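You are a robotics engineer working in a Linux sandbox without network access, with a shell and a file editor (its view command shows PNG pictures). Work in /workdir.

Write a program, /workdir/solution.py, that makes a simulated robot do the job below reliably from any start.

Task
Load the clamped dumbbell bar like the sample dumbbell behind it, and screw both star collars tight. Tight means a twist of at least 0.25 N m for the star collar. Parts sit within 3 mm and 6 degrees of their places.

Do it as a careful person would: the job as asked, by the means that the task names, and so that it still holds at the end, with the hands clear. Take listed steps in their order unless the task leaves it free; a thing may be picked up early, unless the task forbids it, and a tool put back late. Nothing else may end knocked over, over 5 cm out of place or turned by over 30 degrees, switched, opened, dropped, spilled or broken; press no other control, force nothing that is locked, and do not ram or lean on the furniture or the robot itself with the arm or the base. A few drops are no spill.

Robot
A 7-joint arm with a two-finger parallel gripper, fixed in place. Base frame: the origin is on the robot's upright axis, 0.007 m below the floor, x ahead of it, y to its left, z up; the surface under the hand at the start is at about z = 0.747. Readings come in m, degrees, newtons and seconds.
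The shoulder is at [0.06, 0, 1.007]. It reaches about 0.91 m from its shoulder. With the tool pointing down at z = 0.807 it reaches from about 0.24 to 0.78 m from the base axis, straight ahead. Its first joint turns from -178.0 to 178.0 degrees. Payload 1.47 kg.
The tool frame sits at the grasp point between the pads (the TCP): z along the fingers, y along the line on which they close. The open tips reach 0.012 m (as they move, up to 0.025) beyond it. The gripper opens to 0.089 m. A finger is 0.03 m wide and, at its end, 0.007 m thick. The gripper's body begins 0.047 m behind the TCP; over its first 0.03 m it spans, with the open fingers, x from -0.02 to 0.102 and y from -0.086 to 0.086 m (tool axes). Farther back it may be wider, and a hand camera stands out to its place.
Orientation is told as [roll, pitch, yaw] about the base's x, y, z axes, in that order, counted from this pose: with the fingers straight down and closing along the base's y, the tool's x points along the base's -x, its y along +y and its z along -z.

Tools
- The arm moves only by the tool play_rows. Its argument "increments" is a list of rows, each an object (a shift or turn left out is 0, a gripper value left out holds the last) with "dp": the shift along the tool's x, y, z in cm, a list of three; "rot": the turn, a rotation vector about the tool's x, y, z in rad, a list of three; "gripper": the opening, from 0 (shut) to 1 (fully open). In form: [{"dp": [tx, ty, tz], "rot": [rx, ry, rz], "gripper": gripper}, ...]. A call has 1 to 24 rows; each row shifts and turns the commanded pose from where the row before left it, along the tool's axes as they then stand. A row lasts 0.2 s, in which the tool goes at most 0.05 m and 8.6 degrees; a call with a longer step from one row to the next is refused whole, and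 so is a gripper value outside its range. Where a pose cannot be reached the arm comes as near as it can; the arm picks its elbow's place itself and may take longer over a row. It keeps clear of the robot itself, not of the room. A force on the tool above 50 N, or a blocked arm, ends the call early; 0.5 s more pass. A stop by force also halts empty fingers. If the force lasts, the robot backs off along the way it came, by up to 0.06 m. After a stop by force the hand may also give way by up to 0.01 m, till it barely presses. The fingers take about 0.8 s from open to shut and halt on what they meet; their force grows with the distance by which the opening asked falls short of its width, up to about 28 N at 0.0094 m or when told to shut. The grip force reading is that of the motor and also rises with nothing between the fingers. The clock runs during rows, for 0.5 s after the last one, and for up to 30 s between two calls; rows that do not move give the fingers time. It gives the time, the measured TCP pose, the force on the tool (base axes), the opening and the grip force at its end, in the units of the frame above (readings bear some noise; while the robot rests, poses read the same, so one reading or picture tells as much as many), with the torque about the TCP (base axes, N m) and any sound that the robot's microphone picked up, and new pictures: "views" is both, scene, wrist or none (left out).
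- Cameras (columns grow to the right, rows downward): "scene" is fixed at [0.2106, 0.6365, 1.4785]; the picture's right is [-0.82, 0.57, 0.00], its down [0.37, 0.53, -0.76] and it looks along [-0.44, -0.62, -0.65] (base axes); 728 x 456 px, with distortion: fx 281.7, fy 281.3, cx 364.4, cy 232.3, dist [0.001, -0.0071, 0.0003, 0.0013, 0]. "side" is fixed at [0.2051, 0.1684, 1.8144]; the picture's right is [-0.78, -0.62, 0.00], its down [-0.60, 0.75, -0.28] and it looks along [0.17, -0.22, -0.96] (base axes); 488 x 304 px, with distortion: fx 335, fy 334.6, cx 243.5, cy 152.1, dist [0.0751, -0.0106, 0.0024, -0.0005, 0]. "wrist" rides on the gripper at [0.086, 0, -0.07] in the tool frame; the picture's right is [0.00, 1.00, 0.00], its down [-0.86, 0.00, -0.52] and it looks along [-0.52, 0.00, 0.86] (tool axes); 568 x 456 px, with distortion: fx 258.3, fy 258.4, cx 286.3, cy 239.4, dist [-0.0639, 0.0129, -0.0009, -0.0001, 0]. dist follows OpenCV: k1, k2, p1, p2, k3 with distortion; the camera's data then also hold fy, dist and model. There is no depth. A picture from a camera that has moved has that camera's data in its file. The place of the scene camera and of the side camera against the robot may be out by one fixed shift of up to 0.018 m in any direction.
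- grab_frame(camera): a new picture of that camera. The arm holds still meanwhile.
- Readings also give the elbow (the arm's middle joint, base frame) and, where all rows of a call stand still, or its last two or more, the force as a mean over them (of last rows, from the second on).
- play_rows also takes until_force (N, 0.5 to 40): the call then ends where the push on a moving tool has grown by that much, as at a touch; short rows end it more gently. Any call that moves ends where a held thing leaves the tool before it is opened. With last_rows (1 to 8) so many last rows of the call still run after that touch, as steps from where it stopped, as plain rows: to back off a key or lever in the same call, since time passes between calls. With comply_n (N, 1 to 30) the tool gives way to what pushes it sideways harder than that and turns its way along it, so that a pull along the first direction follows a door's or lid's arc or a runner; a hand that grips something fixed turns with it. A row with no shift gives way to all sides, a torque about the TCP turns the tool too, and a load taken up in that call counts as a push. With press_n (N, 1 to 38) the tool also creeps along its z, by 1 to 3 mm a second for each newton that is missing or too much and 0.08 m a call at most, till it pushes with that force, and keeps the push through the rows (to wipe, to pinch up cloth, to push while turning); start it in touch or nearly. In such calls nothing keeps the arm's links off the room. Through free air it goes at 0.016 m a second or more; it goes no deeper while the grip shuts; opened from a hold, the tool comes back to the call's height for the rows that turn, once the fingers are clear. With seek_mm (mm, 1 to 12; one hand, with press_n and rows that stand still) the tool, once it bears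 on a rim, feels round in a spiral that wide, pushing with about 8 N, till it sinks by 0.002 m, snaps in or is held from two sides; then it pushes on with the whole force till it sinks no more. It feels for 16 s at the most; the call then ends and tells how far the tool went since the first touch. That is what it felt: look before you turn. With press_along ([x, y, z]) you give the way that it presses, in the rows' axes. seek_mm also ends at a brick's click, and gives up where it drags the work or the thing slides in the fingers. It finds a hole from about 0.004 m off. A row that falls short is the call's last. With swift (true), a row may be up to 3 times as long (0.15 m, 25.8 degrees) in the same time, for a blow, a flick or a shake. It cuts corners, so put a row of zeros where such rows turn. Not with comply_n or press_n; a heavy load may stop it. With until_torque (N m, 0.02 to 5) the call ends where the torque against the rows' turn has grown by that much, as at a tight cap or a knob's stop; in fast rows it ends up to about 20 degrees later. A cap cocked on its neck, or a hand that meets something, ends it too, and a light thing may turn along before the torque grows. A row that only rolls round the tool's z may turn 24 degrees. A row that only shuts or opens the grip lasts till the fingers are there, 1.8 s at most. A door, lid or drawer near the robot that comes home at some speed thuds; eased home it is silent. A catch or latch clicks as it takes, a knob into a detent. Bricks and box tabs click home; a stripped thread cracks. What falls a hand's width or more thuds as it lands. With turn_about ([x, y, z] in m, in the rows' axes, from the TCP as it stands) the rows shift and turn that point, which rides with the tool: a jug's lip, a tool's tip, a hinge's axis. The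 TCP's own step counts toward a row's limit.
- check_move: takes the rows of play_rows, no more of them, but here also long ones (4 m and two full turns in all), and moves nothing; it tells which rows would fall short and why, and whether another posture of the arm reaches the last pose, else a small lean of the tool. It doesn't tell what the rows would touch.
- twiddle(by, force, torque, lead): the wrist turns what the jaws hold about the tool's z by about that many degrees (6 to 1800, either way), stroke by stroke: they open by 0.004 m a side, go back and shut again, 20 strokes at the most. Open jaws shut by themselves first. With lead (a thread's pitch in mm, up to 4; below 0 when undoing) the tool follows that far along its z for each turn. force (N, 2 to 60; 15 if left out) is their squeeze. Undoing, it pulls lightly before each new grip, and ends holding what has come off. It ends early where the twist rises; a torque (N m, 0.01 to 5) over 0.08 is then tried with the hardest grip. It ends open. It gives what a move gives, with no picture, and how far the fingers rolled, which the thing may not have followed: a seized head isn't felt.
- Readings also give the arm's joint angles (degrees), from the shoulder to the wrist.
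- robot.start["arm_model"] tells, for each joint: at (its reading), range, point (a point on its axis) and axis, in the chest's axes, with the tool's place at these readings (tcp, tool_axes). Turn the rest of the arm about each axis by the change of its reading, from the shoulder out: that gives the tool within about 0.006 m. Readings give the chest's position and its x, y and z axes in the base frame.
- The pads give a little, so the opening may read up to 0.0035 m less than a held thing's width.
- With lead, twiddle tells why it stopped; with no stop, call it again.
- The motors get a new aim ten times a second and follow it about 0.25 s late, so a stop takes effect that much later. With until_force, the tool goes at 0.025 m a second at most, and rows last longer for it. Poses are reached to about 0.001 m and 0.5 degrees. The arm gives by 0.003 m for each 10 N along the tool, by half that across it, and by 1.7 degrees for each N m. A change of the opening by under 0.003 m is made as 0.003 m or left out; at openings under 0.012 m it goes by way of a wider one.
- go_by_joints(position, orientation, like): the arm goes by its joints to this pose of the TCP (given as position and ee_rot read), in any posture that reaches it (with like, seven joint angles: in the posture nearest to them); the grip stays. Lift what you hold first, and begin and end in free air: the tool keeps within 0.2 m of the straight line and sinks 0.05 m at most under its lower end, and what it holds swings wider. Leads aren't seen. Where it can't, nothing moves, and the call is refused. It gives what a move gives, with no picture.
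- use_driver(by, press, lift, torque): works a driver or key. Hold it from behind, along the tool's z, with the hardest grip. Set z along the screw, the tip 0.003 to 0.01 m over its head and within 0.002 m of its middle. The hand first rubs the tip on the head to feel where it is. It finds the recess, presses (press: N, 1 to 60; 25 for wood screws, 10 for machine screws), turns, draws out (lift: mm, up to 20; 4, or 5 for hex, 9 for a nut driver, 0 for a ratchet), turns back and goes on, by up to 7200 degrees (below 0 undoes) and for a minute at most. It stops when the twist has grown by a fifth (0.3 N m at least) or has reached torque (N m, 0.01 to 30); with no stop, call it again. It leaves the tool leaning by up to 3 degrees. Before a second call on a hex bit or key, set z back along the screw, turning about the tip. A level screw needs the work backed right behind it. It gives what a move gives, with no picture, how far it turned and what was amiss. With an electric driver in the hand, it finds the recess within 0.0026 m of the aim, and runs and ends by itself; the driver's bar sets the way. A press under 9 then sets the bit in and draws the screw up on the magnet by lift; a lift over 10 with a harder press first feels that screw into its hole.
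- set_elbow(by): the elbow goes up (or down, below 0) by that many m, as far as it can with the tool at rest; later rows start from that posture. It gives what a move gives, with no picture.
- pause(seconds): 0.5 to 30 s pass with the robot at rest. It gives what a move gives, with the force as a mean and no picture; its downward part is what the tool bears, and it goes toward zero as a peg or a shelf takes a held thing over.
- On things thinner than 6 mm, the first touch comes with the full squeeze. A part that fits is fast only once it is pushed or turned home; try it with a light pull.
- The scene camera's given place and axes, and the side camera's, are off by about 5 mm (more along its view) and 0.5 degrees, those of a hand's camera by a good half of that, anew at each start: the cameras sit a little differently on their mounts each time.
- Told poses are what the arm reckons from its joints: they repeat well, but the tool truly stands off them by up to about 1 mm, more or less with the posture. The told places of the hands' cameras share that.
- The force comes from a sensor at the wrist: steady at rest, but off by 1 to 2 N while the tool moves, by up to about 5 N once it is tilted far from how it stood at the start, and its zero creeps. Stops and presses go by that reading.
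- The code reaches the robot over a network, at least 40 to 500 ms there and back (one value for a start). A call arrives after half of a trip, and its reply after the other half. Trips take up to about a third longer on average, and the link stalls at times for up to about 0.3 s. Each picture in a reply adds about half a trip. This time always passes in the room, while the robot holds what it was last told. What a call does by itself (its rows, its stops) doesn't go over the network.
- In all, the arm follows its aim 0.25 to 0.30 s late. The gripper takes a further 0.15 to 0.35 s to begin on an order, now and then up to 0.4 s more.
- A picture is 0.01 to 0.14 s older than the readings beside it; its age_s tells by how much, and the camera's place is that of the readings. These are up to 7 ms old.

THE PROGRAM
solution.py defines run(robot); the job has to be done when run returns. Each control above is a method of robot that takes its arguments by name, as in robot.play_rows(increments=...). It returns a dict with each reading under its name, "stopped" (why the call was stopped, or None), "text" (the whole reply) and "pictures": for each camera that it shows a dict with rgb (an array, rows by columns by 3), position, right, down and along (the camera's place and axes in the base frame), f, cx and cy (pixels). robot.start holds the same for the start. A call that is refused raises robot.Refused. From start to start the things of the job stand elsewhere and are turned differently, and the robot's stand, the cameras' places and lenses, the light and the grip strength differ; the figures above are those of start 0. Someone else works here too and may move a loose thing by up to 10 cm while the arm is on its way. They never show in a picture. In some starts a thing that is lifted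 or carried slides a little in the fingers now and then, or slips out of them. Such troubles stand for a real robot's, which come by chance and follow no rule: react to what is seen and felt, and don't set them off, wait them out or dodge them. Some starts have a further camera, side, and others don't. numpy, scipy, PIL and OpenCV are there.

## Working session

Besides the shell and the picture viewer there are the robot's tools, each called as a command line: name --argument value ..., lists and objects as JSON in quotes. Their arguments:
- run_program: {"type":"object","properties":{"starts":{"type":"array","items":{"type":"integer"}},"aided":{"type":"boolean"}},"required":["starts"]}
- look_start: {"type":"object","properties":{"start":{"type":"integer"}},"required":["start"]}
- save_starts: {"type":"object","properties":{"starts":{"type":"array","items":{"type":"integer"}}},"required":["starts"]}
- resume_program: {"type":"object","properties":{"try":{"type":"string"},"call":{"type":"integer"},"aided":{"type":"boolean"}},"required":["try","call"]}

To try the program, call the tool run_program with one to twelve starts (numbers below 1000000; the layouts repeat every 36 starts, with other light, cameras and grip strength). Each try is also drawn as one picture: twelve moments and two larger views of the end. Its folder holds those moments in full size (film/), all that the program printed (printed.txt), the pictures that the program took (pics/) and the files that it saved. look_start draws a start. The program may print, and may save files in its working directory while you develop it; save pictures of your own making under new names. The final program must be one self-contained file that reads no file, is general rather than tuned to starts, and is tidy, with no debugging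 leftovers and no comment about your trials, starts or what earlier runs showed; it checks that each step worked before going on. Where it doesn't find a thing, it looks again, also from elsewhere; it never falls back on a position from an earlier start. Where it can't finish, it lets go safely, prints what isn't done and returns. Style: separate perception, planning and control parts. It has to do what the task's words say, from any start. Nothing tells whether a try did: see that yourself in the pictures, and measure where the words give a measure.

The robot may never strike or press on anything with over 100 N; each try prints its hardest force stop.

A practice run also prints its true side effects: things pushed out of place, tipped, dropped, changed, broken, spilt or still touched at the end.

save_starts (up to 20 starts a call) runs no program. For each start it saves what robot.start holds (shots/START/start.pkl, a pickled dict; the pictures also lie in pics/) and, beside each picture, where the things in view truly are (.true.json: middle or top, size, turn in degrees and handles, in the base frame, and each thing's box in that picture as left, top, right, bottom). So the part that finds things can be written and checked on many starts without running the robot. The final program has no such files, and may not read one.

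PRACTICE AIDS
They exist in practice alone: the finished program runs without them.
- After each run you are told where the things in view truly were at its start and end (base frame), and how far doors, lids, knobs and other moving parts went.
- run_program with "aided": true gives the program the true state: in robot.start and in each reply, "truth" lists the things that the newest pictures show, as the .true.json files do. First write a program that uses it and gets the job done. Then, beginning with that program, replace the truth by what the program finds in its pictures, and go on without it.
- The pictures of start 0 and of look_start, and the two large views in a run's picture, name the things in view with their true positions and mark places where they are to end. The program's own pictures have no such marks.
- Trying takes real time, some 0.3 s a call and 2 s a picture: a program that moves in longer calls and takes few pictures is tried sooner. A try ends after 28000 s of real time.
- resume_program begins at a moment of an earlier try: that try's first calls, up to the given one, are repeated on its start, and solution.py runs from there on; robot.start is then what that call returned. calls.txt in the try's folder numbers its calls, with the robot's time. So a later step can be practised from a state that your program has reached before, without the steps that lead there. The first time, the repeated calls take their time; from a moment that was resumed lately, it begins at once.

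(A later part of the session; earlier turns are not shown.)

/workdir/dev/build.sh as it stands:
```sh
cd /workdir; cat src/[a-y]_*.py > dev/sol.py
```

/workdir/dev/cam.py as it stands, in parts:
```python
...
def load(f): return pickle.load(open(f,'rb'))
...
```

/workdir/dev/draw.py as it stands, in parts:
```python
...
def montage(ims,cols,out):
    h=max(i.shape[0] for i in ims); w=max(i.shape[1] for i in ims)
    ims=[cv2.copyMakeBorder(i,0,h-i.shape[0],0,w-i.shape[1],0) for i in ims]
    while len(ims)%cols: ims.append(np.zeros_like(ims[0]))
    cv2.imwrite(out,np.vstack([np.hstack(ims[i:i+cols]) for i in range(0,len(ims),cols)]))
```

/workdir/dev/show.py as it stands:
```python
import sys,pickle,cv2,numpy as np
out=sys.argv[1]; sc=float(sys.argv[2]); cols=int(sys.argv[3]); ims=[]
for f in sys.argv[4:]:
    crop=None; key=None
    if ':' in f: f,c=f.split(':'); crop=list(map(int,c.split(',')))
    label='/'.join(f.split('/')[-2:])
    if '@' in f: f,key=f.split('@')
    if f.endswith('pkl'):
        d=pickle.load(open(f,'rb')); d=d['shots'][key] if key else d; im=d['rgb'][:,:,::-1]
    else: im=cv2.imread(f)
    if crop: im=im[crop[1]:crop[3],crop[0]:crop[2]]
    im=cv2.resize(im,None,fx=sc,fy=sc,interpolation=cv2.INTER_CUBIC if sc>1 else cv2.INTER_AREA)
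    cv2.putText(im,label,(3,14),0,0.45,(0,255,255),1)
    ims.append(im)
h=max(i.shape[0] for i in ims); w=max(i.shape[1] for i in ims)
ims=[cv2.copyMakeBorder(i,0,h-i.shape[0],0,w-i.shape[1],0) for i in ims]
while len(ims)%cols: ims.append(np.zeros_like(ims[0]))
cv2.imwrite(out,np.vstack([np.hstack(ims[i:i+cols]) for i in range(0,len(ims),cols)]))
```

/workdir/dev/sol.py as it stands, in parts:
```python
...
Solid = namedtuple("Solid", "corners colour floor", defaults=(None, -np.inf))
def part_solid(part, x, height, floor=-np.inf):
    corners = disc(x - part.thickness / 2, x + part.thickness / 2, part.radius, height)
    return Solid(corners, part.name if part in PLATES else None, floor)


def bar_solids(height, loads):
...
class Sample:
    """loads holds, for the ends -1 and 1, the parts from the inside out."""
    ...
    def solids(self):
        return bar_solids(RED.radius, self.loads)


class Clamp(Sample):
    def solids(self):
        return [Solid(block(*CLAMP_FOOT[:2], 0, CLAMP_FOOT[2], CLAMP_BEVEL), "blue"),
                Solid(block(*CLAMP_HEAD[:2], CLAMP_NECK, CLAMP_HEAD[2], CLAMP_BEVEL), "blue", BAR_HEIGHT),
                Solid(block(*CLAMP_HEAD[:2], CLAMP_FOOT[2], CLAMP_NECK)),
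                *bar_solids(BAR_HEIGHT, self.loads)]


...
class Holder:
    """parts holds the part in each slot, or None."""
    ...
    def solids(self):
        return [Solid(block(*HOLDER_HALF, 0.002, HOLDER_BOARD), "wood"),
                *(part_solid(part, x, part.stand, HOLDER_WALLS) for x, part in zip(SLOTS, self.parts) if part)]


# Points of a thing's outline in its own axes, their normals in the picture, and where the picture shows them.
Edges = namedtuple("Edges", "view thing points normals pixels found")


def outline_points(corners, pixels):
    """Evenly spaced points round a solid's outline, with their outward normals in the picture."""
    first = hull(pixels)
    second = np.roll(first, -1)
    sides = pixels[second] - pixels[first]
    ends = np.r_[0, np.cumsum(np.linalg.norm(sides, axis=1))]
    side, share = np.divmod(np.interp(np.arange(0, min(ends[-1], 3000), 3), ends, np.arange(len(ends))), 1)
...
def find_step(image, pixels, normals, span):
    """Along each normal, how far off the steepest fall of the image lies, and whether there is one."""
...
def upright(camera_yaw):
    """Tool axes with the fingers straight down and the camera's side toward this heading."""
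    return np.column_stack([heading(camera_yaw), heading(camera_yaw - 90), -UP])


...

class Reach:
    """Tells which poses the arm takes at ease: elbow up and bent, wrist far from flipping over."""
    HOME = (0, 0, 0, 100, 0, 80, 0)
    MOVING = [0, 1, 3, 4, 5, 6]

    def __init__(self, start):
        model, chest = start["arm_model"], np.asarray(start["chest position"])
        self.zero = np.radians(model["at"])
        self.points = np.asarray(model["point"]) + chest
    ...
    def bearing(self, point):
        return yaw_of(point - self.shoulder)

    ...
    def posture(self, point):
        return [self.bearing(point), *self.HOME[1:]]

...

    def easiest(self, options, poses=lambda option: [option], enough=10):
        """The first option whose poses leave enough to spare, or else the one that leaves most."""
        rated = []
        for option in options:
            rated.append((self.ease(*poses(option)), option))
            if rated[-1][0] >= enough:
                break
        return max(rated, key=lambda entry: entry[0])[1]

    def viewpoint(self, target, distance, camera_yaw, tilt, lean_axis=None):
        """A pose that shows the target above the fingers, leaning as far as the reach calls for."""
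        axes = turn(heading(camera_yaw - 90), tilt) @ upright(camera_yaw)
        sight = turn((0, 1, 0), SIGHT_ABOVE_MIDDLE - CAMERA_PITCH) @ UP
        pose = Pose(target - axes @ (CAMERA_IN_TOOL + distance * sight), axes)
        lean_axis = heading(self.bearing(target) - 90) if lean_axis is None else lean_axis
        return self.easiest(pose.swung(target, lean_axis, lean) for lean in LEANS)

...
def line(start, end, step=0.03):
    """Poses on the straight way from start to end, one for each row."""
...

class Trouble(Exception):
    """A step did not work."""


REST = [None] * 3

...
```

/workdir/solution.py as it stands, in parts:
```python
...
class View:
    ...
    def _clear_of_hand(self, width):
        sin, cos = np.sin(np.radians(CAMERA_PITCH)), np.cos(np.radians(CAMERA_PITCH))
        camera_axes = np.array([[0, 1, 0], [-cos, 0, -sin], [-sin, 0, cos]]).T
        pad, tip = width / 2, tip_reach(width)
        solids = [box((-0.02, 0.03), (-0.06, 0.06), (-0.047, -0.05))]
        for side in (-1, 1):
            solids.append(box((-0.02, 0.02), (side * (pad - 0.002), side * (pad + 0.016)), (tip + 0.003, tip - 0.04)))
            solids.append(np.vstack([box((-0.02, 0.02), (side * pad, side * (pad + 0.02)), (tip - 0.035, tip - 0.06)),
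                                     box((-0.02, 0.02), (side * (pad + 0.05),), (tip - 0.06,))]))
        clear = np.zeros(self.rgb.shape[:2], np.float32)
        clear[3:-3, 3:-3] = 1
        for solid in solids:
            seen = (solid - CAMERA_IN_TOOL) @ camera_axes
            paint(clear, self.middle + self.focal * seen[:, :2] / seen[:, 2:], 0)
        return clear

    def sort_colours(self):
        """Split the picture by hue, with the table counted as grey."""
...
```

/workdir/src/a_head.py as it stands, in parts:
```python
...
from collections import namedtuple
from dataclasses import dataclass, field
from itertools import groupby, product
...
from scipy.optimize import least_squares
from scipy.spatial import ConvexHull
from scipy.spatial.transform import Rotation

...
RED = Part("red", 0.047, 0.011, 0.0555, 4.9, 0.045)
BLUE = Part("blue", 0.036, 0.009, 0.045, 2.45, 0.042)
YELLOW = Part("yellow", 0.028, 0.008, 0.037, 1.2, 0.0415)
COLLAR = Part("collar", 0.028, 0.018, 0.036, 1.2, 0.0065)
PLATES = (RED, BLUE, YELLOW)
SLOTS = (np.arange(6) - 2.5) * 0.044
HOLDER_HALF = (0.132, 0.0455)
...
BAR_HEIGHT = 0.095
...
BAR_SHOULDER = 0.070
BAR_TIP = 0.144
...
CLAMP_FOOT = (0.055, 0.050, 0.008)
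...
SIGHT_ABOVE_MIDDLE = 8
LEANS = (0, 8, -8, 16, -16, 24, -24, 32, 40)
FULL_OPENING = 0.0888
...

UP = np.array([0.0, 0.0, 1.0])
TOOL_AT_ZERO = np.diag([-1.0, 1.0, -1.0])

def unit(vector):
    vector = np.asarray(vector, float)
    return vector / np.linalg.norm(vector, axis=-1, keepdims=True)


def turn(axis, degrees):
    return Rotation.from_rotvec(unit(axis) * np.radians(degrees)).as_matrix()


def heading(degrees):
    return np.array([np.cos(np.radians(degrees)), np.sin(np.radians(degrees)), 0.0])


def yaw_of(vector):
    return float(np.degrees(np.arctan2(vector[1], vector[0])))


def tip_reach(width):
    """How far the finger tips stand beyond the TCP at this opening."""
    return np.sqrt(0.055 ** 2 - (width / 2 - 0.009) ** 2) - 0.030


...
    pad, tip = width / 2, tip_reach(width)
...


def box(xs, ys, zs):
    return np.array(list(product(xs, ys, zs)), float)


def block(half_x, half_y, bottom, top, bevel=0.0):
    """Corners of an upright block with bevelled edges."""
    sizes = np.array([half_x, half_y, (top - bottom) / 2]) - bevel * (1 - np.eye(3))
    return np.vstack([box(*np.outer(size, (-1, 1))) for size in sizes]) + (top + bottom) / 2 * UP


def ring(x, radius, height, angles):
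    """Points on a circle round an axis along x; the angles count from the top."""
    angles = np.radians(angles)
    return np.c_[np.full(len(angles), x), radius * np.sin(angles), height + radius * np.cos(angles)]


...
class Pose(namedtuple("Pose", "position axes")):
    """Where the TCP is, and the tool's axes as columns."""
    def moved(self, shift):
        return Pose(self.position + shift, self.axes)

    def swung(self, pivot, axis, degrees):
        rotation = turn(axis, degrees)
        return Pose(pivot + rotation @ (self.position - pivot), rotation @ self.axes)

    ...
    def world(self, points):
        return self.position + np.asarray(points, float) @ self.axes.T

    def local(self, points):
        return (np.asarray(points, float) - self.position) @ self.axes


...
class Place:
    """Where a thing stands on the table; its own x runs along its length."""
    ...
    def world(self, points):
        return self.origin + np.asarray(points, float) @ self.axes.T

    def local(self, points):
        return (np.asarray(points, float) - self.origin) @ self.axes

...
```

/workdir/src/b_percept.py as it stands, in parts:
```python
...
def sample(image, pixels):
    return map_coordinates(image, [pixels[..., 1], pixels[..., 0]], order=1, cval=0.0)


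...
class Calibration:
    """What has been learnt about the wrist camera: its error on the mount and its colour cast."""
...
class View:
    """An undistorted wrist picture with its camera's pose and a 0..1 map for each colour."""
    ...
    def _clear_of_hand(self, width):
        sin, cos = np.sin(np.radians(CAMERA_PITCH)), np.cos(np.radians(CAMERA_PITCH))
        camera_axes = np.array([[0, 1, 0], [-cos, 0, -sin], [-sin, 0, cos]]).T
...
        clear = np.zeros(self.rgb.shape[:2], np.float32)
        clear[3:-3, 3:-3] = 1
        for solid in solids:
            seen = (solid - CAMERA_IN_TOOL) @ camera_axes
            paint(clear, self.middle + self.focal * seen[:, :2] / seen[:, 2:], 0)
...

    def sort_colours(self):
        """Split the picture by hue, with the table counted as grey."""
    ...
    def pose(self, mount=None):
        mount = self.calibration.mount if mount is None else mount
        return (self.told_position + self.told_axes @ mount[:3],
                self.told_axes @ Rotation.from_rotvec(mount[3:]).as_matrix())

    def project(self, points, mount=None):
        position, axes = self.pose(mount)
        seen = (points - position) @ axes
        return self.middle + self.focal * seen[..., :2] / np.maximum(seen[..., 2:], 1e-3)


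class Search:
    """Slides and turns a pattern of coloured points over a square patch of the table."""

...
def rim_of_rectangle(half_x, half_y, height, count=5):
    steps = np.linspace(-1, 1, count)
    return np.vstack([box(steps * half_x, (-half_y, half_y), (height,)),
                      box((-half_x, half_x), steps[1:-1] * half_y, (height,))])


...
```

View /workdir/tmp/a.png

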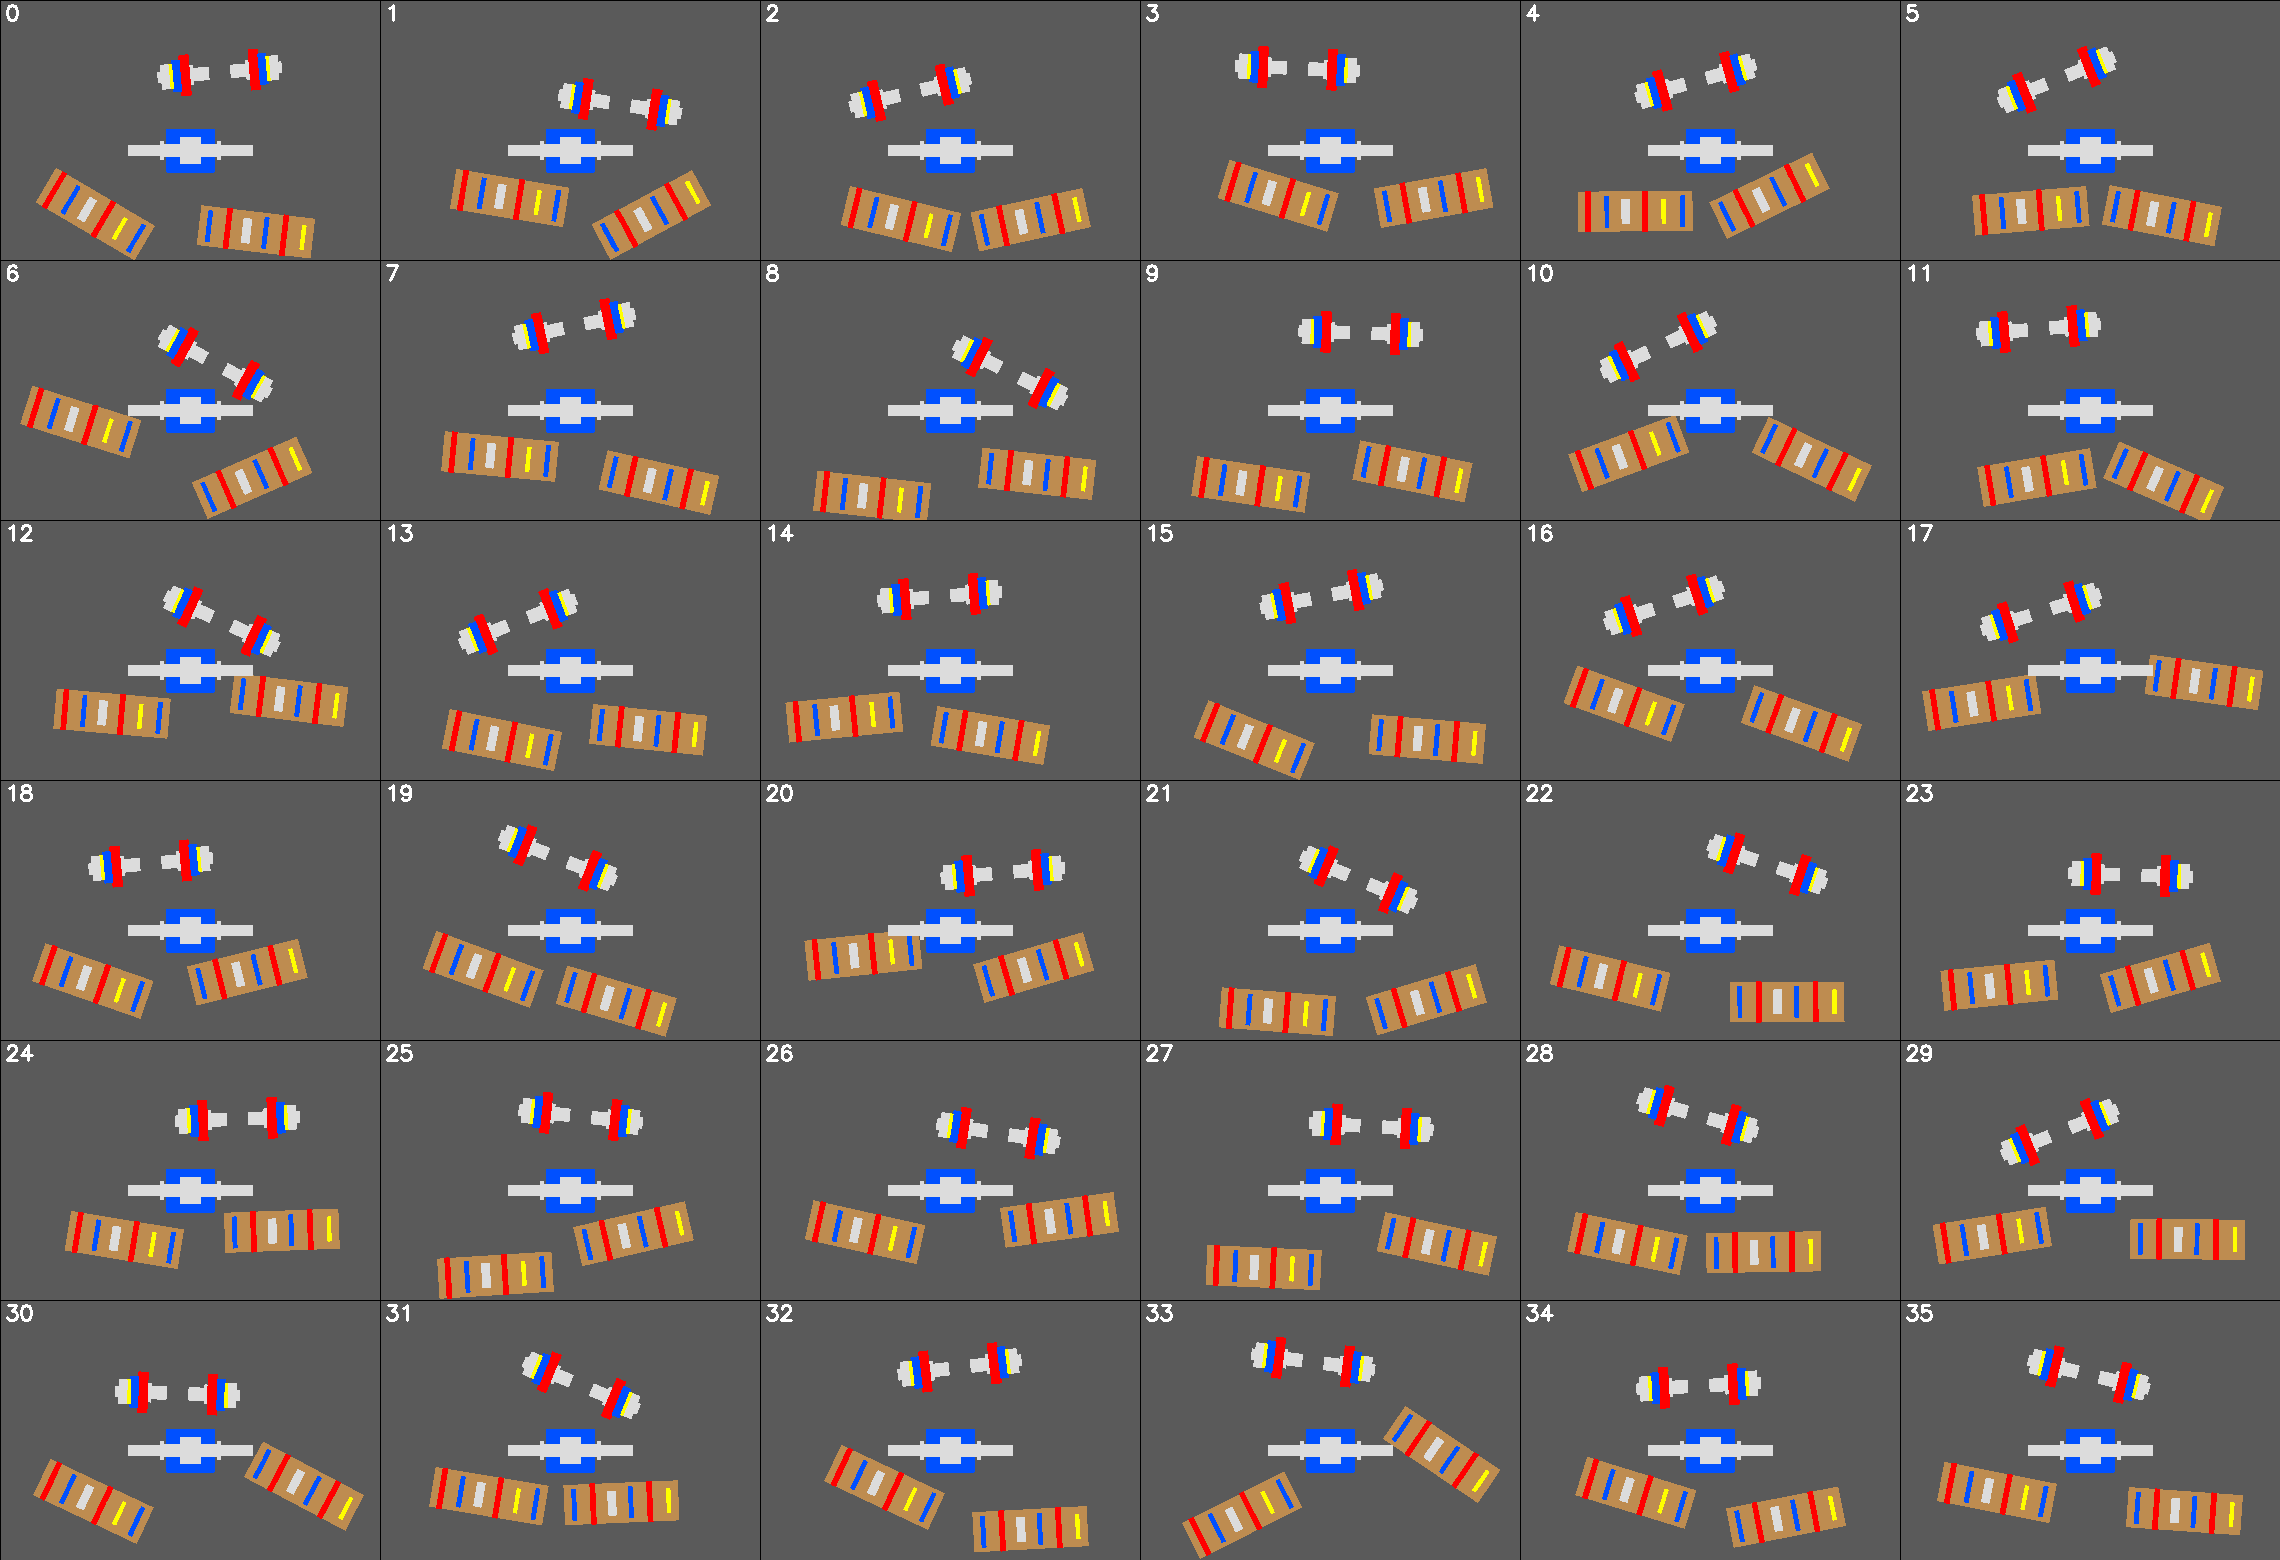

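```bash
cd /workdir
python - <<'E'
p='src/a_head.py'; s=open(p).read()
s=s.replace("from scipy.spatial.transform","from scipy.spatial import ConvexHull\nfrom scipy.spatial.transform")
s=s.replace('''def box(xs''','''def finger_blocks(width):
    """The x, y and z ranges, in the tool's axes, of the blades, ribs and links of both fingers."""
    pad, tip = width / 2, tip_reach(width)
    return [((-half, half), (side * (pad + inner), side * (pad + outer)), (tip - root, tip - end))
            for side in (-1, 1) for half, inner, outer, end, root in FINGER_SECTIONS]


def box(xs''',1)
s=s.replace('''UP = np''','''# Half width, inner and outer distance from the pad, least and greatest distance from the tip.
FINGER_SECTIONS = ((0.015, 0.0, 0.007, 0.0, 0.038), (0.008, 0.0, 0.014, 0.010, 0.038),
                   (0.018, 0.003, 0.026, 0.038, 0.055), (0.018, 0.003, 0.042, 0.052, 0.085))
PALM = ((-0.02, 0.02), (-0.05, 0.05), (-0.077, -0.047))
HOUSING = ((-0.04, 0.04), (-0.065, 0.065), (-0.16, -0.077))
CAMERA_BOX = ((0.02, 0.11), (-0.04, 0.04), (-0.11, -0.06))

UP = np''',1)
s=s.replace("BAR_TIP = 0.144","BAR_TIP = 0.144\nTHREAD_START = 0.136\nTHREAD_PITCH = 0.006")
open(p,'w').write(s)

p='src/b_percept.py'; s=open(p).read()
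a=s.index("        pad, tip = width / 2"); b=s.index("        clear = np.zeros")
s=s[:a]+'''        solids = [box(*ranges) for ranges in finger_blocks(width)] + [box((-0.02, 0.03), (-0.06, 0.06), (-0.047,))]
'''+s[b:]
s=s.replace('''        return clear

''','''        return cv2.erode(clear, np.ones((9, 9), np.uint8))

''',1)
open(p,'w').write(s)
E
cat >> src/c_fit.py <<'E'


def held_middle(view, tool, plate, expected):
    """The middle of the held plate in the tool's axes, from the two rays that graze its rim, or None."""
    camera = tool.local(view.pose()[0]) * (1, 0, 1)
    towards = expected - camera
    tangent = np.sqrt(towards @ towards - plate.radius ** 2)

    def ray(angle):
        return np.stack([np.sin(angle), 0 * angle, np.cos(angle)], axis=-1)

    grazing = []
    for side in (-1, 1):
        angles = np.arctan2(towards[0], towards[2]) + side * np.radians(np.arange(0, 40, 0.1))
        pixels = view.project(tool.world(camera + tangent * ray(angles)[:, None] + box((0,), (-0.001, 0, 0.001), (0,))))
        tint = sample(view.tint[plate.name], pixels).mean(1)
        beyond = np.flatnonzero(tint < 0.5 * np.median(tint[:60]))
        if np.median(tint[:60]) < 0.1 or not len(beyond):
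            return None
        grazing.append(angles[beyond[0]])
    middle = camera + ray(np.mean(grazing)) * plate.radius / np.sin(np.ptp(grazing) / 2 + 1e-6)
    return middle if np.linalg.norm(middle - expected) < 0.025 else None


@dataclass
class Scene:
    clamp: Clamp
    sample: Sample
    holders: list

    @property
    def things(self):
        return [self.clamp, self.sample, *self.holders]

    def besides(self, thing):
        return [other for other in self.things if other is not thing]

    def on_bar(self, side, distance):
        return self.clamp.place.world((side * distance, 0, BAR_HEIGHT))

    def inward(self, side):
        return -side * self.clamp.place.along

    def stack_face(self, side):
        """How far from the bar's middle the next part will bear."""
        return BAR_SHOULDER + sum(part.thickness for part in self.clamp.loads[side])
E
sh dev/build.sh; cat > dev/t6.py <<'E'
import sys,pickle; sys.path.insert(0,'dev')
import sol; from sol import *; from draw import *
ims=[]
for n,p,h in ((0,RED,0.049),(1,BLUE,0.042),(2,YELLOW,0.0415)):
    for k in ('held','tip'):
        d=pickle.load(open(f'runs/006_start23/{k}{n}.pkl','rb')); v=View(d,d['width'],Calibration(table_colour=np.array([1.03,1.03,0.94])))
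        m=held_middle(v,Pose(*d['tool']),p,np.array([0,0,h])); print(k,n,h,None if m is None else np.round(1000*m,1))
    ims.append((v.rgb[:,:,::-1]+60*(1-v.clear[...,None])*[0,1,0]).clip(0,255).astype(np.uint8))
for f in ('006_start23/pre1','007_start23/tip','004_start23/bar0'):
    d=pickle.load(open(f'runs/{f}.pkl','rb')); v=View(d,d.get('width',0.0888),Calibration())
    ims.append((v.rgb[:,:,::-1]+60*(1-v.clear[...,None])*[0,1,0]).clip(0,255).astype(np.uint8))
montage(ims,3,'tmp/a.png')
E
python dev/t6.py
```

```text
held 0 0.049 None
tip 0 0.049 [-2.6 -0.  68.8]
held 1 0.042 [-5.8 -0.  64. ]
tip 1 0.042 [-3.3 -0.  58.3]
held 2 0.0415 None
tip 2 0.0415 [-5.7 -0.  60.5]
```

View /workdir/tmp/a.png

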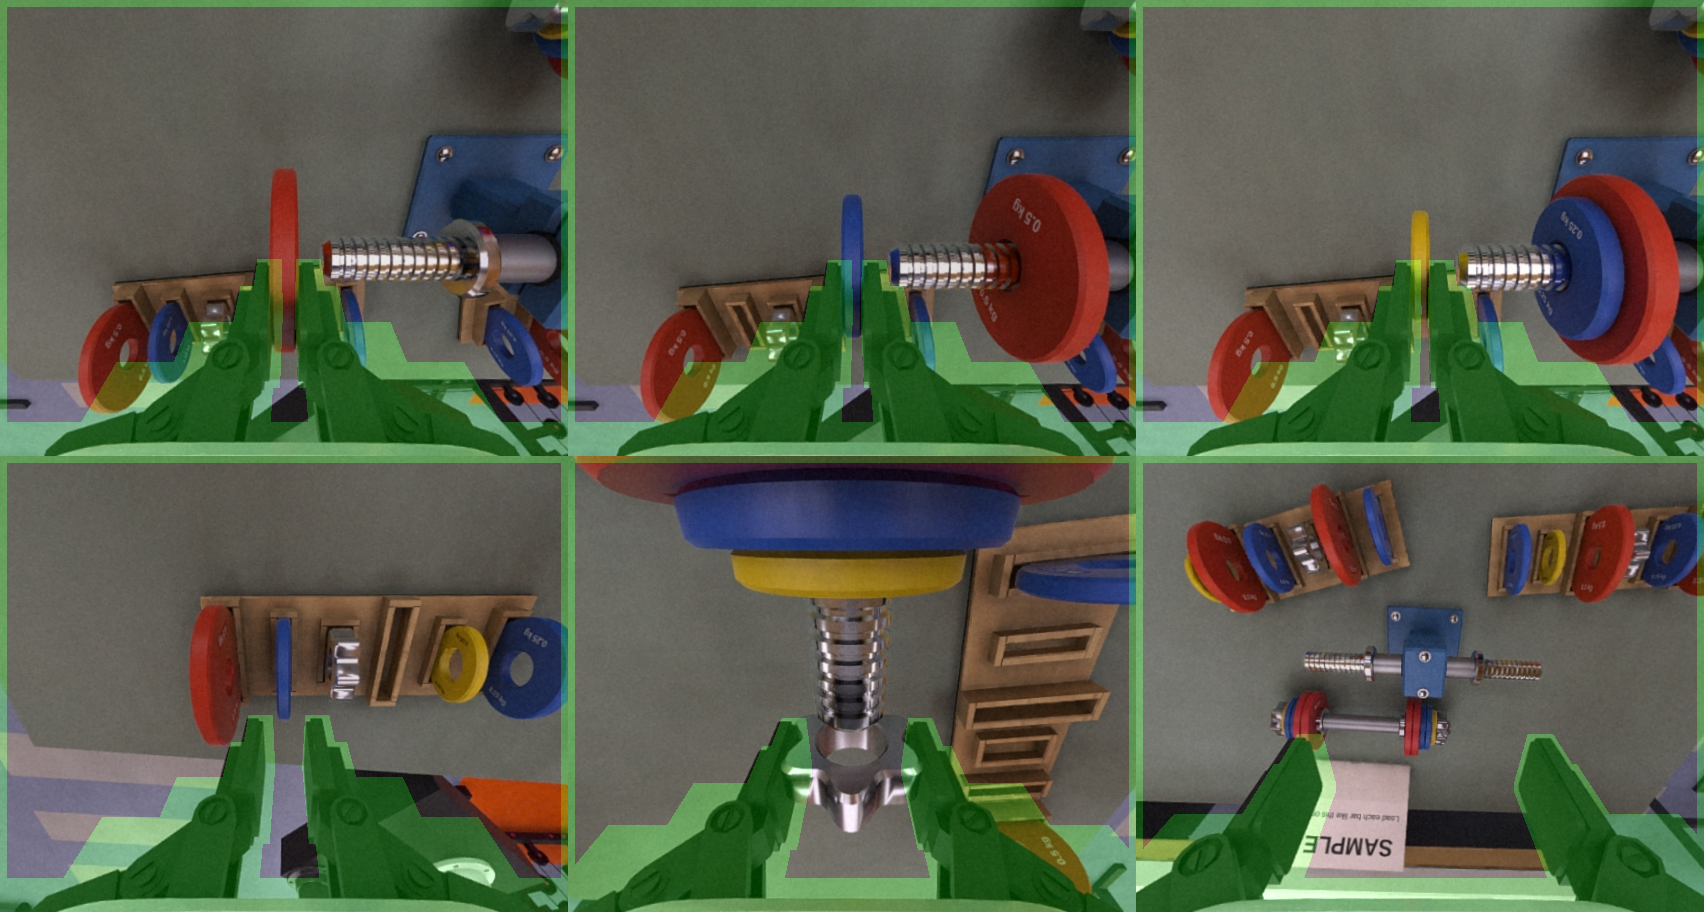

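```bash
cd /workdir && cat > tmp/x.py <<'E'
import sys,pickle; sys.path.insert(0,'dev')
import sol; from sol import *
np.set_printoptions(suppress=True,linewidth=250)
for n,p,h in ((0,RED,0.049),(1,BLUE,0.042),(2,YELLOW,0.0415)):
        d=pickle.load(open(f'runs/006_start23/tip{n}.pkl','rb')); v=View(d,d['width'],Calibration(table_colour=np.array([1.03,1.03,0.94])))
        print(v.project(Pose(*d['tool']).world([0,0,0.02])), Pose(*d['tool']).local(v.pose()[0]))
        print((100*v.tint[p.name][160:370:4,283:286].mean(1)).astype(int))
E
python tmp/x.py;  python dev/show.py tmp/a.png 4 6 runs/006_start23/{tip0,held0,tip1,held1,tip2,held2}.pkl:250,155,320,370
```

```text
[289.39351975 294.63785747] [ 0.0851003  -0.00179985 -0.071     ]
[ 0  0 14 33 37 39 41 42 43 43 43 39 40 41 40 39 38 37 37 36 34 32 33 32 32 31 31 31 30 30 30 31 33 34 36 35 33 30 24 19 15 13 12 13 13 15 22 28 15  1  0  0  0]
[287.5546363  294.22097378] [ 0.08554029 -0.00071985 -0.0719    ]
[ 0  0  0  0  0  0  0  0  2 26 34 38 38 38 39 40 39 40 37 36 35 34 32 31 29 28 28 28 29 30 29 29 33 35 34 30 28 19 16 12 12 12 13 21 16  0  0  0  0  0  0  0  0]
[287.24817072 294.64512798] [ 0.08542029 -0.00055985 -0.0716    ]
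[ 0  0  0  0  0  0  0  0  0  0  0  0  0 21 30 33 33 34 34 32 31 29 28 25 23 21 20 19 19 19 19 20 20 21 14  9  6  5  6 12 12  4  4  4  3  0 -1 -1  0 -1 -1 -1 -1]
```

View /workdir/tmp/a.png

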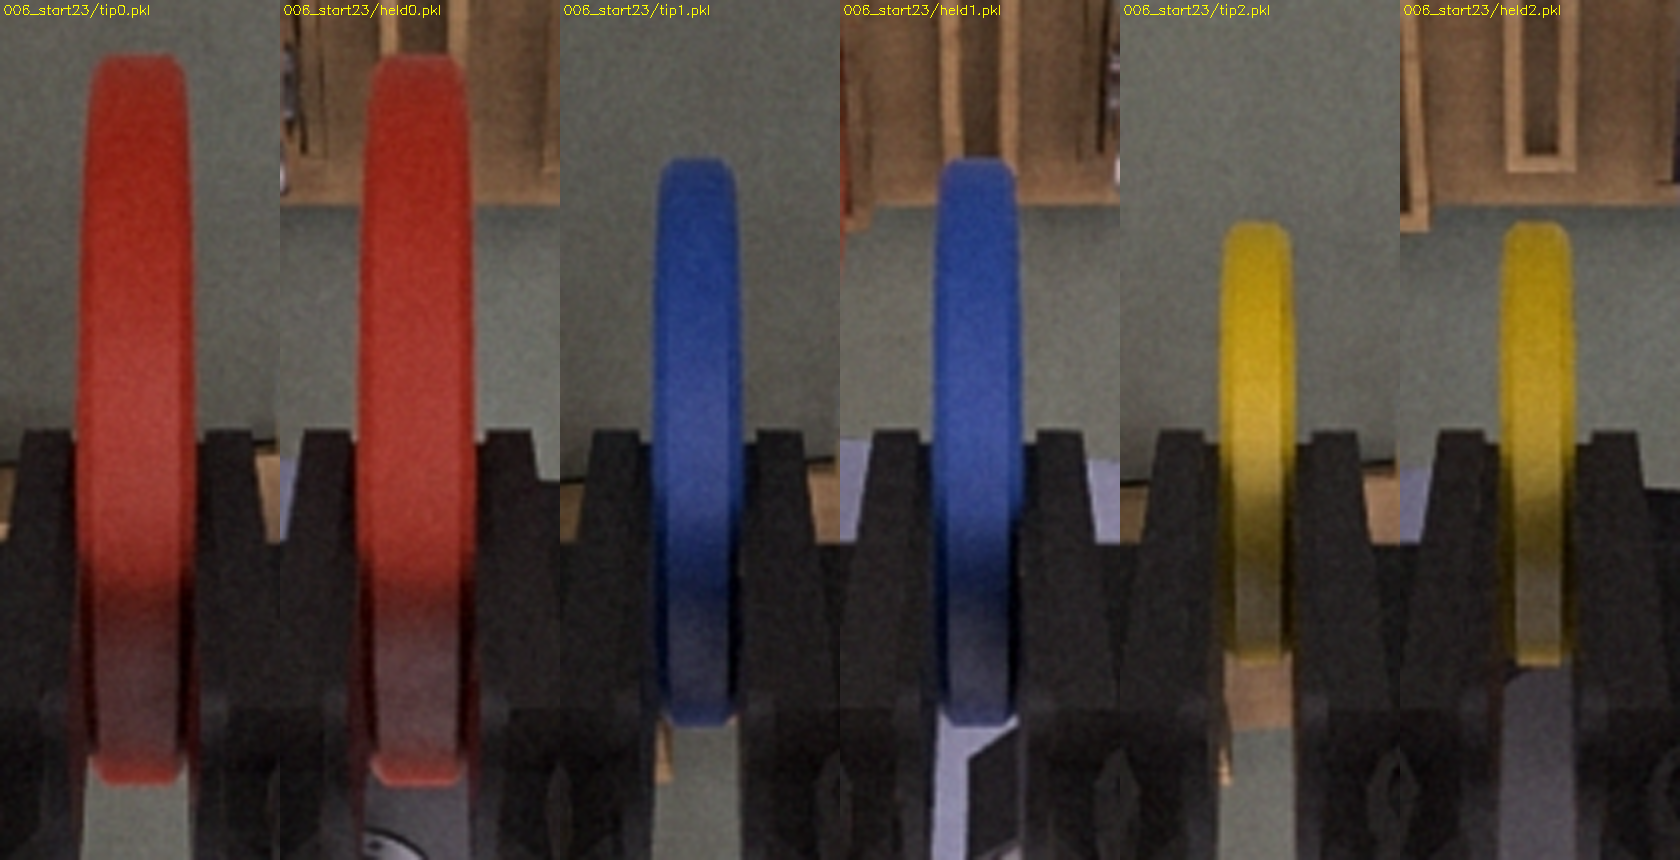

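```bash
cd /workdir && python - <<'E'
p='src/c_fit.py'; s=open(p).read()
a=s.index("def held_middle"); b=s.index("@dataclass\nclass Scene")
s=s[:a]+'''def held_middle(view, tool, plate, expected):
    """The middle of the held plate in the tool's axes, from the two rays that graze its rim, or None."""
    camera = tool.local(view.pose()[0]) * (1, 0, 1)
    back = camera - expected
    corner = np.degrees(np.arccos(plate.radius / np.linalg.norm(back)))
    spokes = np.array([turn((0, side, 0), corner) @ unit(back) for side in (-1, 1)])
    pixels = view.project(tool.world(expected + plate.radius * spokes))
    normals = unit(pixels - pixels.mean(0))
    offsets, found = find_step(view.tint[plate.name], pixels, normals, 30)
    rays = unit(view.ray(pixels + offsets[:, None] * normals) @ tool.axes * (1, 0, 1))
    middle = camera + unit(rays.sum(0)) * 2 * plate.radius / np.linalg.norm(rays[0] - rays[1])
    return middle if found.all() and np.linalg.norm(middle - expected) < 0.025 else None


'''+s[b:]
open(p,'w').write(s)
p='src/b_percept.py'; s=open(p).read()
s=s.replace('''np.maximum(seen[..., 2:], 1e-3)
''','''np.maximum(seen[..., 2:], 1e-3)

    def ray(self, pixels):
        return np.c_[(pixels - self.middle) / self.focal, np.ones(len(pixels))] @ self.pose()[1].T
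''')
open(p,'w').write(s)
E
cat > src/n_plan.py <<'E'


@lru_cache(maxsize=None)
def hand_points(width):
    """Points on the hand's surface at this opening, in the tool's axes."""
    points = []
    for ranges in [*finger_blocks(width), PALM, HOUSING, CAMERA_BOX]:
        grids = [np.linspace(low, high, int(abs(high - low) / 0.011) + 2) for low, high in ranges]
        points += [box(*grids[:axis], ranges[axis], *grids[axis + 1:]) for axis in range(3)]
    return np.unique(np.vstack(points), axis=0)


class Obstacles:
    """Measures how far points keep from the table and from the things on it."""
    FAR = 0.02

    def __init__(self, things):
        self.table_z = things[0].place.origin[2]
        self.solids = []
        for thing in things:
            for solid in thing.solids() + thing.trim():
                corners = thing.place.world(solid.corners)
                faces = np.unique(ConvexHull(corners).equations.round(6), axis=0)
                self.solids.append((corners.min(0) - self.FAR, corners.max(0) + self.FAR, faces))

    def gap(self, points):
        gap = min(self.FAR, points[:, 2].min() - self.table_z)
        points = points[points[:, 2] < self.table_z + CARRY_HEIGHT]
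        for low, high, faces in self.solids:
            near = points[np.all((points > low) & (points < high), axis=1)]
            if len(near):
                gap = min(gap, (near @ faces[:, :3].T + faces[:, 3]).max(1).min())
        return gap


@dataclass
class Grip:
    """A part in the hand: plates by their faces, collars by their rim. middle is in the tool's axes."""
    part: Part
    middle: np.ndarray

    @property
    def by_rim(self):
        return self.part is COLLAR

    @property
    def opening(self):
        return COLLAR_OPENING if self.by_rim else self.part.thickness + 0.010

    def pose(self, middle, axes):
        return Pose(middle - axes @ self.middle, axes)

    def points(self):
        corners = part_solid(self.part, 0, 0).corners
        return np.vstack([hand_points(self.opening), self.middle + (corners if self.by_rim else corners[:, [1, 0, 2]])])


def attitudes(axis, across, leans=WORK_LEANS):
    """Tool axes that come at a level axis from above, with the jaws closing across it or along it."""
    return [turn(axis, lean) @ upright(yaw_of(axis) + flip + (0 if across else 90))
            for lean in leans for flip in (0, 180)]


# The turning of a collar: the hand's axes when upright, the grip, and the lean at the two ends of a stroke.
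Stroke = namedtuple("Stroke", "axes grip first last")


class Planner:
    """Chooses poses that the arm reaches at ease and that keep the hand clear of the things."""
    AMPLE_GAP = 0.008
    AMPLE_EASE = 8

    def __init__(self, reach, scene):
        self.reach, self.scene = reach, scene

    def hover(self, pose, points):
        """The pose drawn back along the fingers till the points pass over everything."""
        rise = self.scene.clamp.place.origin[2] + CARRY_HEIGHT - pose.world(points)[:, 2].min()
        return pose.moved(max(rise, 0) * pose.axes[:, 2] / pose.axes[2, 2])

    def _rate(self, pose, points, obstacles):
        """1 or more where the way from the hover to the pose is roomy, below 0 where it is barred."""
        hover = self.hover(pose, points)
        ease = self.reach.ease(pose, hover) / self.AMPLE_EASE
        if ease < 0:
            return ease
        way = np.vstack([step.world(points) for step in line(hover, pose, 0.012)])
        return min(ease, obstacles.gap(way) / self.AMPLE_GAP)

    def _choose(self, poses, points, things, what):
        obstacles = Obstacles(things)
        rating, pose = first_or_best(poses, lambda pose: self._rate(pose, points, obstacles))
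        if rating < 0:
            raise Trouble(f"there is no room to {what}")
        return pose

    def _without(self, holder, slot):
        rest = [None if index == slot else part for index, part in enumerate(holder.parts)]
        return [*self.scene.besides(holder), Holder(holder.place, rest)]

    def _corridor(self, side, part):
        """Points round the room that a part needs on its way onto the bar."""
        distances = np.arange(BAR_TIP + STAND_OFF + part.thickness, self.scene.stack_face(side) - 0.002, -0.004)
        return self.scene.clamp.place.world(np.vstack(
            [ring(side * distance, radius, BAR_HEIGHT, np.arange(0, 360, 10))
             for distance in distances for radius in (part.radius, part.radius / 2)]))

    def source(self, grip, side):
        """The holder and slot to take the part from, and the pose that grips it."""
        end = self.scene.on_bar(side, BAR_TIP)
        for holder in sorted(self.scene.holders, key=lambda holder: np.linalg.norm(holder.place.origin - end)):
            for slot in np.argsort(np.abs(SLOTS), kind="stable"):
                if holder.parts[slot] is grip.part:
                    poses = [grip.pose(holder.middle(slot), axes) for axes in attitudes(holder.place.along, grip.by_rim)]
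                    with suppress(Trouble):
                        return holder, slot, self._choose(poses, grip.points(), self._without(holder, slot), "grip")
        raise Trouble(f"no {grip.part.name} part stands within reach")

    def offer(self, grip, side):
        """The tool's axes for bringing a plate to the bar's tip."""
        middle = self.scene.on_bar(side, BAR_TIP + STAND_OFF + grip.part.thickness / 2)
        poses = [grip.pose(middle, axes) for axes in attitudes(self.scene.inward(side), False)]
        return self._choose(poses, grip.points(), self.scene.besides(self.scene.clamp), "put a plate on the bar").axes

    def straddle(self, side, face):
        """The pose with a finger on each side of the bar, just touching a face this far out."""
        middle = self.scene.on_bar(side, face + FINGER_HALF_WIDTH)
        poses = [Pose(middle - 0.013 * axes[:, 2], axes) for axes in attitudes(self.scene.inward(side), True)]
        return self._choose(poses, hand_points(STRADDLE_OPENING), self.scene.besides(self.scene.clamp), "push")

    def stroke(self, side):
        """The widest swing round the bar that the arm and the things nearby leave for turning the collar."""
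        obstacles, inward = Obstacles(self.scene.besides(self.scene.clamp)), self.scene.inward(side)
        ends = [self.scene.on_bar(side, face + COLLAR.thickness / 2)
                for face in (BAR_TIP + STAND_OFF, self.scene.stack_face(side))]
        strokes = []
        for camera_side in (1, -1):
            axes = upright(yaw_of(camera_side * inward))
            grip = Grip(COLLAR, np.array([camera_side * COLLAR_OFFSET, 0, COLLAR.reach]))

            def is_free(lean):
                poses = [grip.pose(end, turn(inward, lean) @ axes) for end in ends]
                return (self.reach.ease(*poses) >= 0
                        and obstacles.gap(np.vstack([pose.world(grip.points()) for pose in poses])) > 0.004)

            for free, leans in groupby(range(-48, 49, 2), is_free):
                leans = list(leans)
                spare = max(leans[-1] - leans[0] - LOBE_ANGLE, 0) / 2
                if free:
                    strokes.append(Stroke(axes, grip, leans[0] + spare, leans[-1] - spare))
        strokes = [stroke for stroke in strokes if stroke.last - stroke.first >= 10]
        if not strokes:
            raise Trouble("there is no room to turn the collar")
        return max(strokes, key=lambda stroke: stroke.last - stroke.first)

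    def room(self, side, part):
        """A loose thing that is in the part's way onto the bar and the least shift that cures it, or None."""
        corridor = self._corridor(side, part)
        for thing in self.scene.besides(self.scene.clamp):
            own = Obstacles([thing])
            if own.gap(corridor) > 0.004:
                continue
            others = Obstacles(self.scene.besides(thing))
            outline = thing.place.world(thing.outline())
            spacing = min(others.gap(outline), 0.003)
            home = self.reach.bearing(thing.place.origin) + 180
            for distance in np.arange(0.008, 0.1, 0.002):
                for swing in sorted(range(-165, 181, 15), key=abs):
                    shift = distance * heading(home + swing)
                    if own.gap(corridor - shift) > 0.009 and others.gap(outline + shift) >= spacing:
                        return thing, shift
            raise Trouble("there is no room round the bar")
        return None

    def handle(self, thing):
        """The pose and opening with which to take hold of the sample by its grip or of a holder by a part in it."""
        along = thing.place.along
        if thing is self.scene.sample:
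            middle = thing.place.world((0, 0, RED.radius))
            poses = [Pose(middle - 0.013 * axes[:, 2], axes) for axes in attitudes(along, True)]
            return self._choose(poses, hand_points(0.04), self.scene.besides(thing), "move the sample"), 0.04
        for part in (COLLAR, YELLOW, BLUE):
            for slot in np.flatnonzero([standing is part for standing in thing.parts]):
                middle, opening = thing.middle(slot), 2 * part.radius + 0.008
                poses = [Pose(middle - 0.010 * axes[:, 2], axes).swung(middle, axes[:, 1], nod)
                         for axes in attitudes(along, True) for nod in (10, 16)]
                with suppress(Trouble):
                    return self._choose(poses, hand_points(opening), self._without(thing, slot), "grip"), opening
        raise Trouble("there is no room to move a holder")
E
python - <<'E'
p='/workdir/src/m_plan.py'; s=open(p).read()
a=s.index("    def easiest"); b=s.index("    def viewpoint")
s=s[:a]+s[b:]
s=s.replace("        return self.easiest(pose.swung(target, lean_axis, lean) for lean in LEANS)","        return first_or_best((pose.swung(target, lean_axis, lean) for lean in LOOK_LEANS),\n                             lambda leaning: self.ease(leaning) / 10)[1]")
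s=s.replace('''class Reach:''','''def first_or_best(options, rate):
    """The first option that rates 1 or more, or else the one that rates best, with its rating."""
    rated = []
    for option in options:
        rated.append((rate(option), option))
        if rated[-1][0] >= 1:
            break
    return max(rated, key=lambda entry: entry[0])


class Reach:''')
open(p,'w').write(s)
p='/workdir/src/a_head.py'; s=open(p).read()
s=s.replace("LEANS = (0, 8, -8, 16, -16, 24, -24, 32, 40)\n","")
s=s.replace("from dataclasses import dataclass, field","from contextlib import suppress\nfrom dataclasses import dataclass, field\nfrom functools import lru_cache")
s=s.replace('''UP = np''','''FINGER_HALF_WIDTH = FINGER_SECTIONS[0][0]

CARRY_HEIGHT = 0.16
STAND_OFF = 0.006
STRADDLE_OPENING = 0.033
COLLAR_OPENING = 0.064
COLLAR_OFFSET = 0.008
LOBE_ANGLE = 60
LOOK_LEANS = (0, 8, -8, 16, -16, 24, -24, 32)
WORK_LEANS = (0, 6, -6, 12, -12, 18, -18, 24, -24, 30, -30, 36, -36)

UP = np''',1)
s=s.replace('''def unit(''','''class Trouble(Exception):
    """A step did not work."""


def unit(''',1)
open(p,'w').write(s)
p='/workdir/src/p_arm.py'; s=open(p).read()
s=s.replace('''class Trouble(Exception):
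    """A step did not work."""


''','')
open(p,'w').write(s)
p='/workdir/src/c_fit.py'; s=open(p).read()
s=s.replace('''        return bar_solids(RED.radius, self.loads)
''','''        return bar_solids(RED.radius, self.loads)

    def trim(self):
        return []

    def outline(self):
        return np.vstack([solid.corners for solid in self.solids()])
''')
s=s.replace('''for x, part in zip(SLOTS, self.parts) if part)]
''','''for x, part in zip(SLOTS, self.parts) if part)]

    def trim(self):
        """Solids that the hand must avoid but that show no clear outline."""
        return [Solid(block(*HOLDER_HALF, 0, 0.014))]

    def outline(self):
        parts = [solid.corners for solid in self.solids()[1:]]
        return np.vstack([rim_of_rectangle(*HOLDER_HALF, 0.005, 25), *parts])

    def middle(self, slot):
        return self.place.world((SLOTS[slot], 0, self.parts[slot].stand))
''')
open(p,'w').write(s)
E
sh dev/build.sh; python dev/t6.py
cat > dev/t7.py <<'E'
import sys,pickle,time; sys.path.insert(0,'dev')
import sol; from sol import *
L=pickle.load(open('dev/layouts.pkl','rb')); N={p.name:p for p in (*PLATES,COLLAR)}; N[None]=None
FULL=[RED,RED,BLUE,BLUE,YELLOW,COLLAR]
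if len(sys.argv)>2: FULL=[{p.name[0]:p for p in (*PLATES,COLLAR)}[c] for c in sys.argv[2]]
last=[0]; fb=sol.first_or_best
def spy(o,r):
    x=fb(o,r); last[0]=x[0]; return x
sol.first_or_best=spy
def tl(ax): return '%d'%round(np.degrees(np.arccos(min(1,-ax[2,2]))))+('(%.1f)'%last[0] if last[0]<1 else '')
for i in eval(sys.argv[1]):
    l=L[i]; t0=time.time()
    reach=Reach(pickle.load(open(f'shots/{i}/start.pkl','rb')))
    sc=Scene(Clamp(Place(*l['clamp'])),Sample(Place(*l['sample']),{-1:FULL,1:FULL}),[Holder(Place(o,y),[N[n] for n in ps]) for o,y,ps in l['holders']])
    P=Planner(reach,sc); out=[]
    try:
      for side in (1,-1):
        for part in FULL[:-1]:
            while r:=P.room(side,part):
                pose,op=P.handle(r[0]); out.append('SHIFT %s %d h%s'%(type(r[0]).__name__,1000*np.linalg.norm(r[1]),tl(pose.axes))); r[0].place=Place(r[0].place.origin+r[1],r[0].place.yaw)
            g=Grip(part,np.array([0,0,part.reach])); h,s,pose=P.source(g,side); a=tl(pose.axes); h.parts[s]=None
            b=tl(P.offer(g,side)); sc.clamp.loads[side].append(part); c=tl(P.straddle(side,sc.stack_face(side)+0.024).axes)
            out.append(f'{part.name[0]}{a}'+(f'/{b}/{c}' if part is YELLOW or '(' in b+c else ''))
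      for side in (1,-1):
        st=P.stroke(side); h,s,pose=P.source(st.grip,side); h.parts[s]=None
        out.append('C%s %s %d..%d'%(tl(pose.axes),'in' if st.grip.middle[0]>0 else 'out',st.first,st.last))
    except Trouble as e: out.append('!!! '+str(e))
    print(i,' '.join(out),'%.0fs'%(time.time()-t0),flush=True)
E
export OMP_NUM_THREADS=1; python dev/t7.py "range(0,18)" > tmp/o1 & python dev/t7.py "range(18,36)" > tmp/o2; wait; cat tmp/o1 tmp/o2
```

```text
held 0 0.049 [ 4.9  0.  44.1]
tip 0 0.049 [ 4.   0.  44.4]
held 1 0.042 [ 5.5  0.  37.4]
tip 1 0.042 [ 4.3  0.  38.3]
held 2 0.0415 [ 5.8  0.  36.3]
tip 2 0.0415 [ 4.7  0.  37.4]
0 !!! no red part stands within reach 1s
1 !!! no red part stands within reach 1s
2 !!! no red part stands within reach 1s
3 !!! no red part stands within reach 1s
4 !!! no red part stands within reach 1s
5 !!! no red part stands within reach 1s
6 SHIFT Holder 18 h10(0.9) !!! no red part stands within reach 1s
7 !!! no red part stands within reach 1s
8 !!! no red part stands within reach 1s
9 !!! no red part stands within reach 1s
10 SHIFT Holder 16 h10 !!! no red part stands within reach 1s
11 !!! no red part stands within reach 1s
12 !!! no red part stands within reach 1s
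13 !!! no red part stands within reach 1s
14 !!! no red part stands within reach 1s
15 !!! no red part stands within reach 1s
16 SHIFT Holder 8 h10 !!! no red part stands within reach 1s
17 SHIFT Holder 22 h10 !!! no red part stands within reach 1s
18 !!! no red part stands within reach 1s
19 !!! no red part stands within reach 1s
20 SHIFT Holder 34 h10 !!! no red part stands within reach 1s
21 !!! no red part stands within reach 1s
22 !!! no red part stands within reach 1s
23 !!! no red part stands within reach 1s
24 !!! no red part stands within reach 1s
25 !!! no red part stands within reach 1s
26 !!! no red part stands within reach 1s
27 !!! no red part stands within reach 1s
28 !!! no red part stands within reach 1s
29 !!! no red part stands within reach 1s
30 !!! no red part stands within reach 1s
31 !!! no red part stands within reach 1s
32 !!! no red part stands within reach 1s
33 !!! no red part stands within reach 1s
34 !!! no red part stands within reach 1s
35 !!! no red part stands within reach 1s
```

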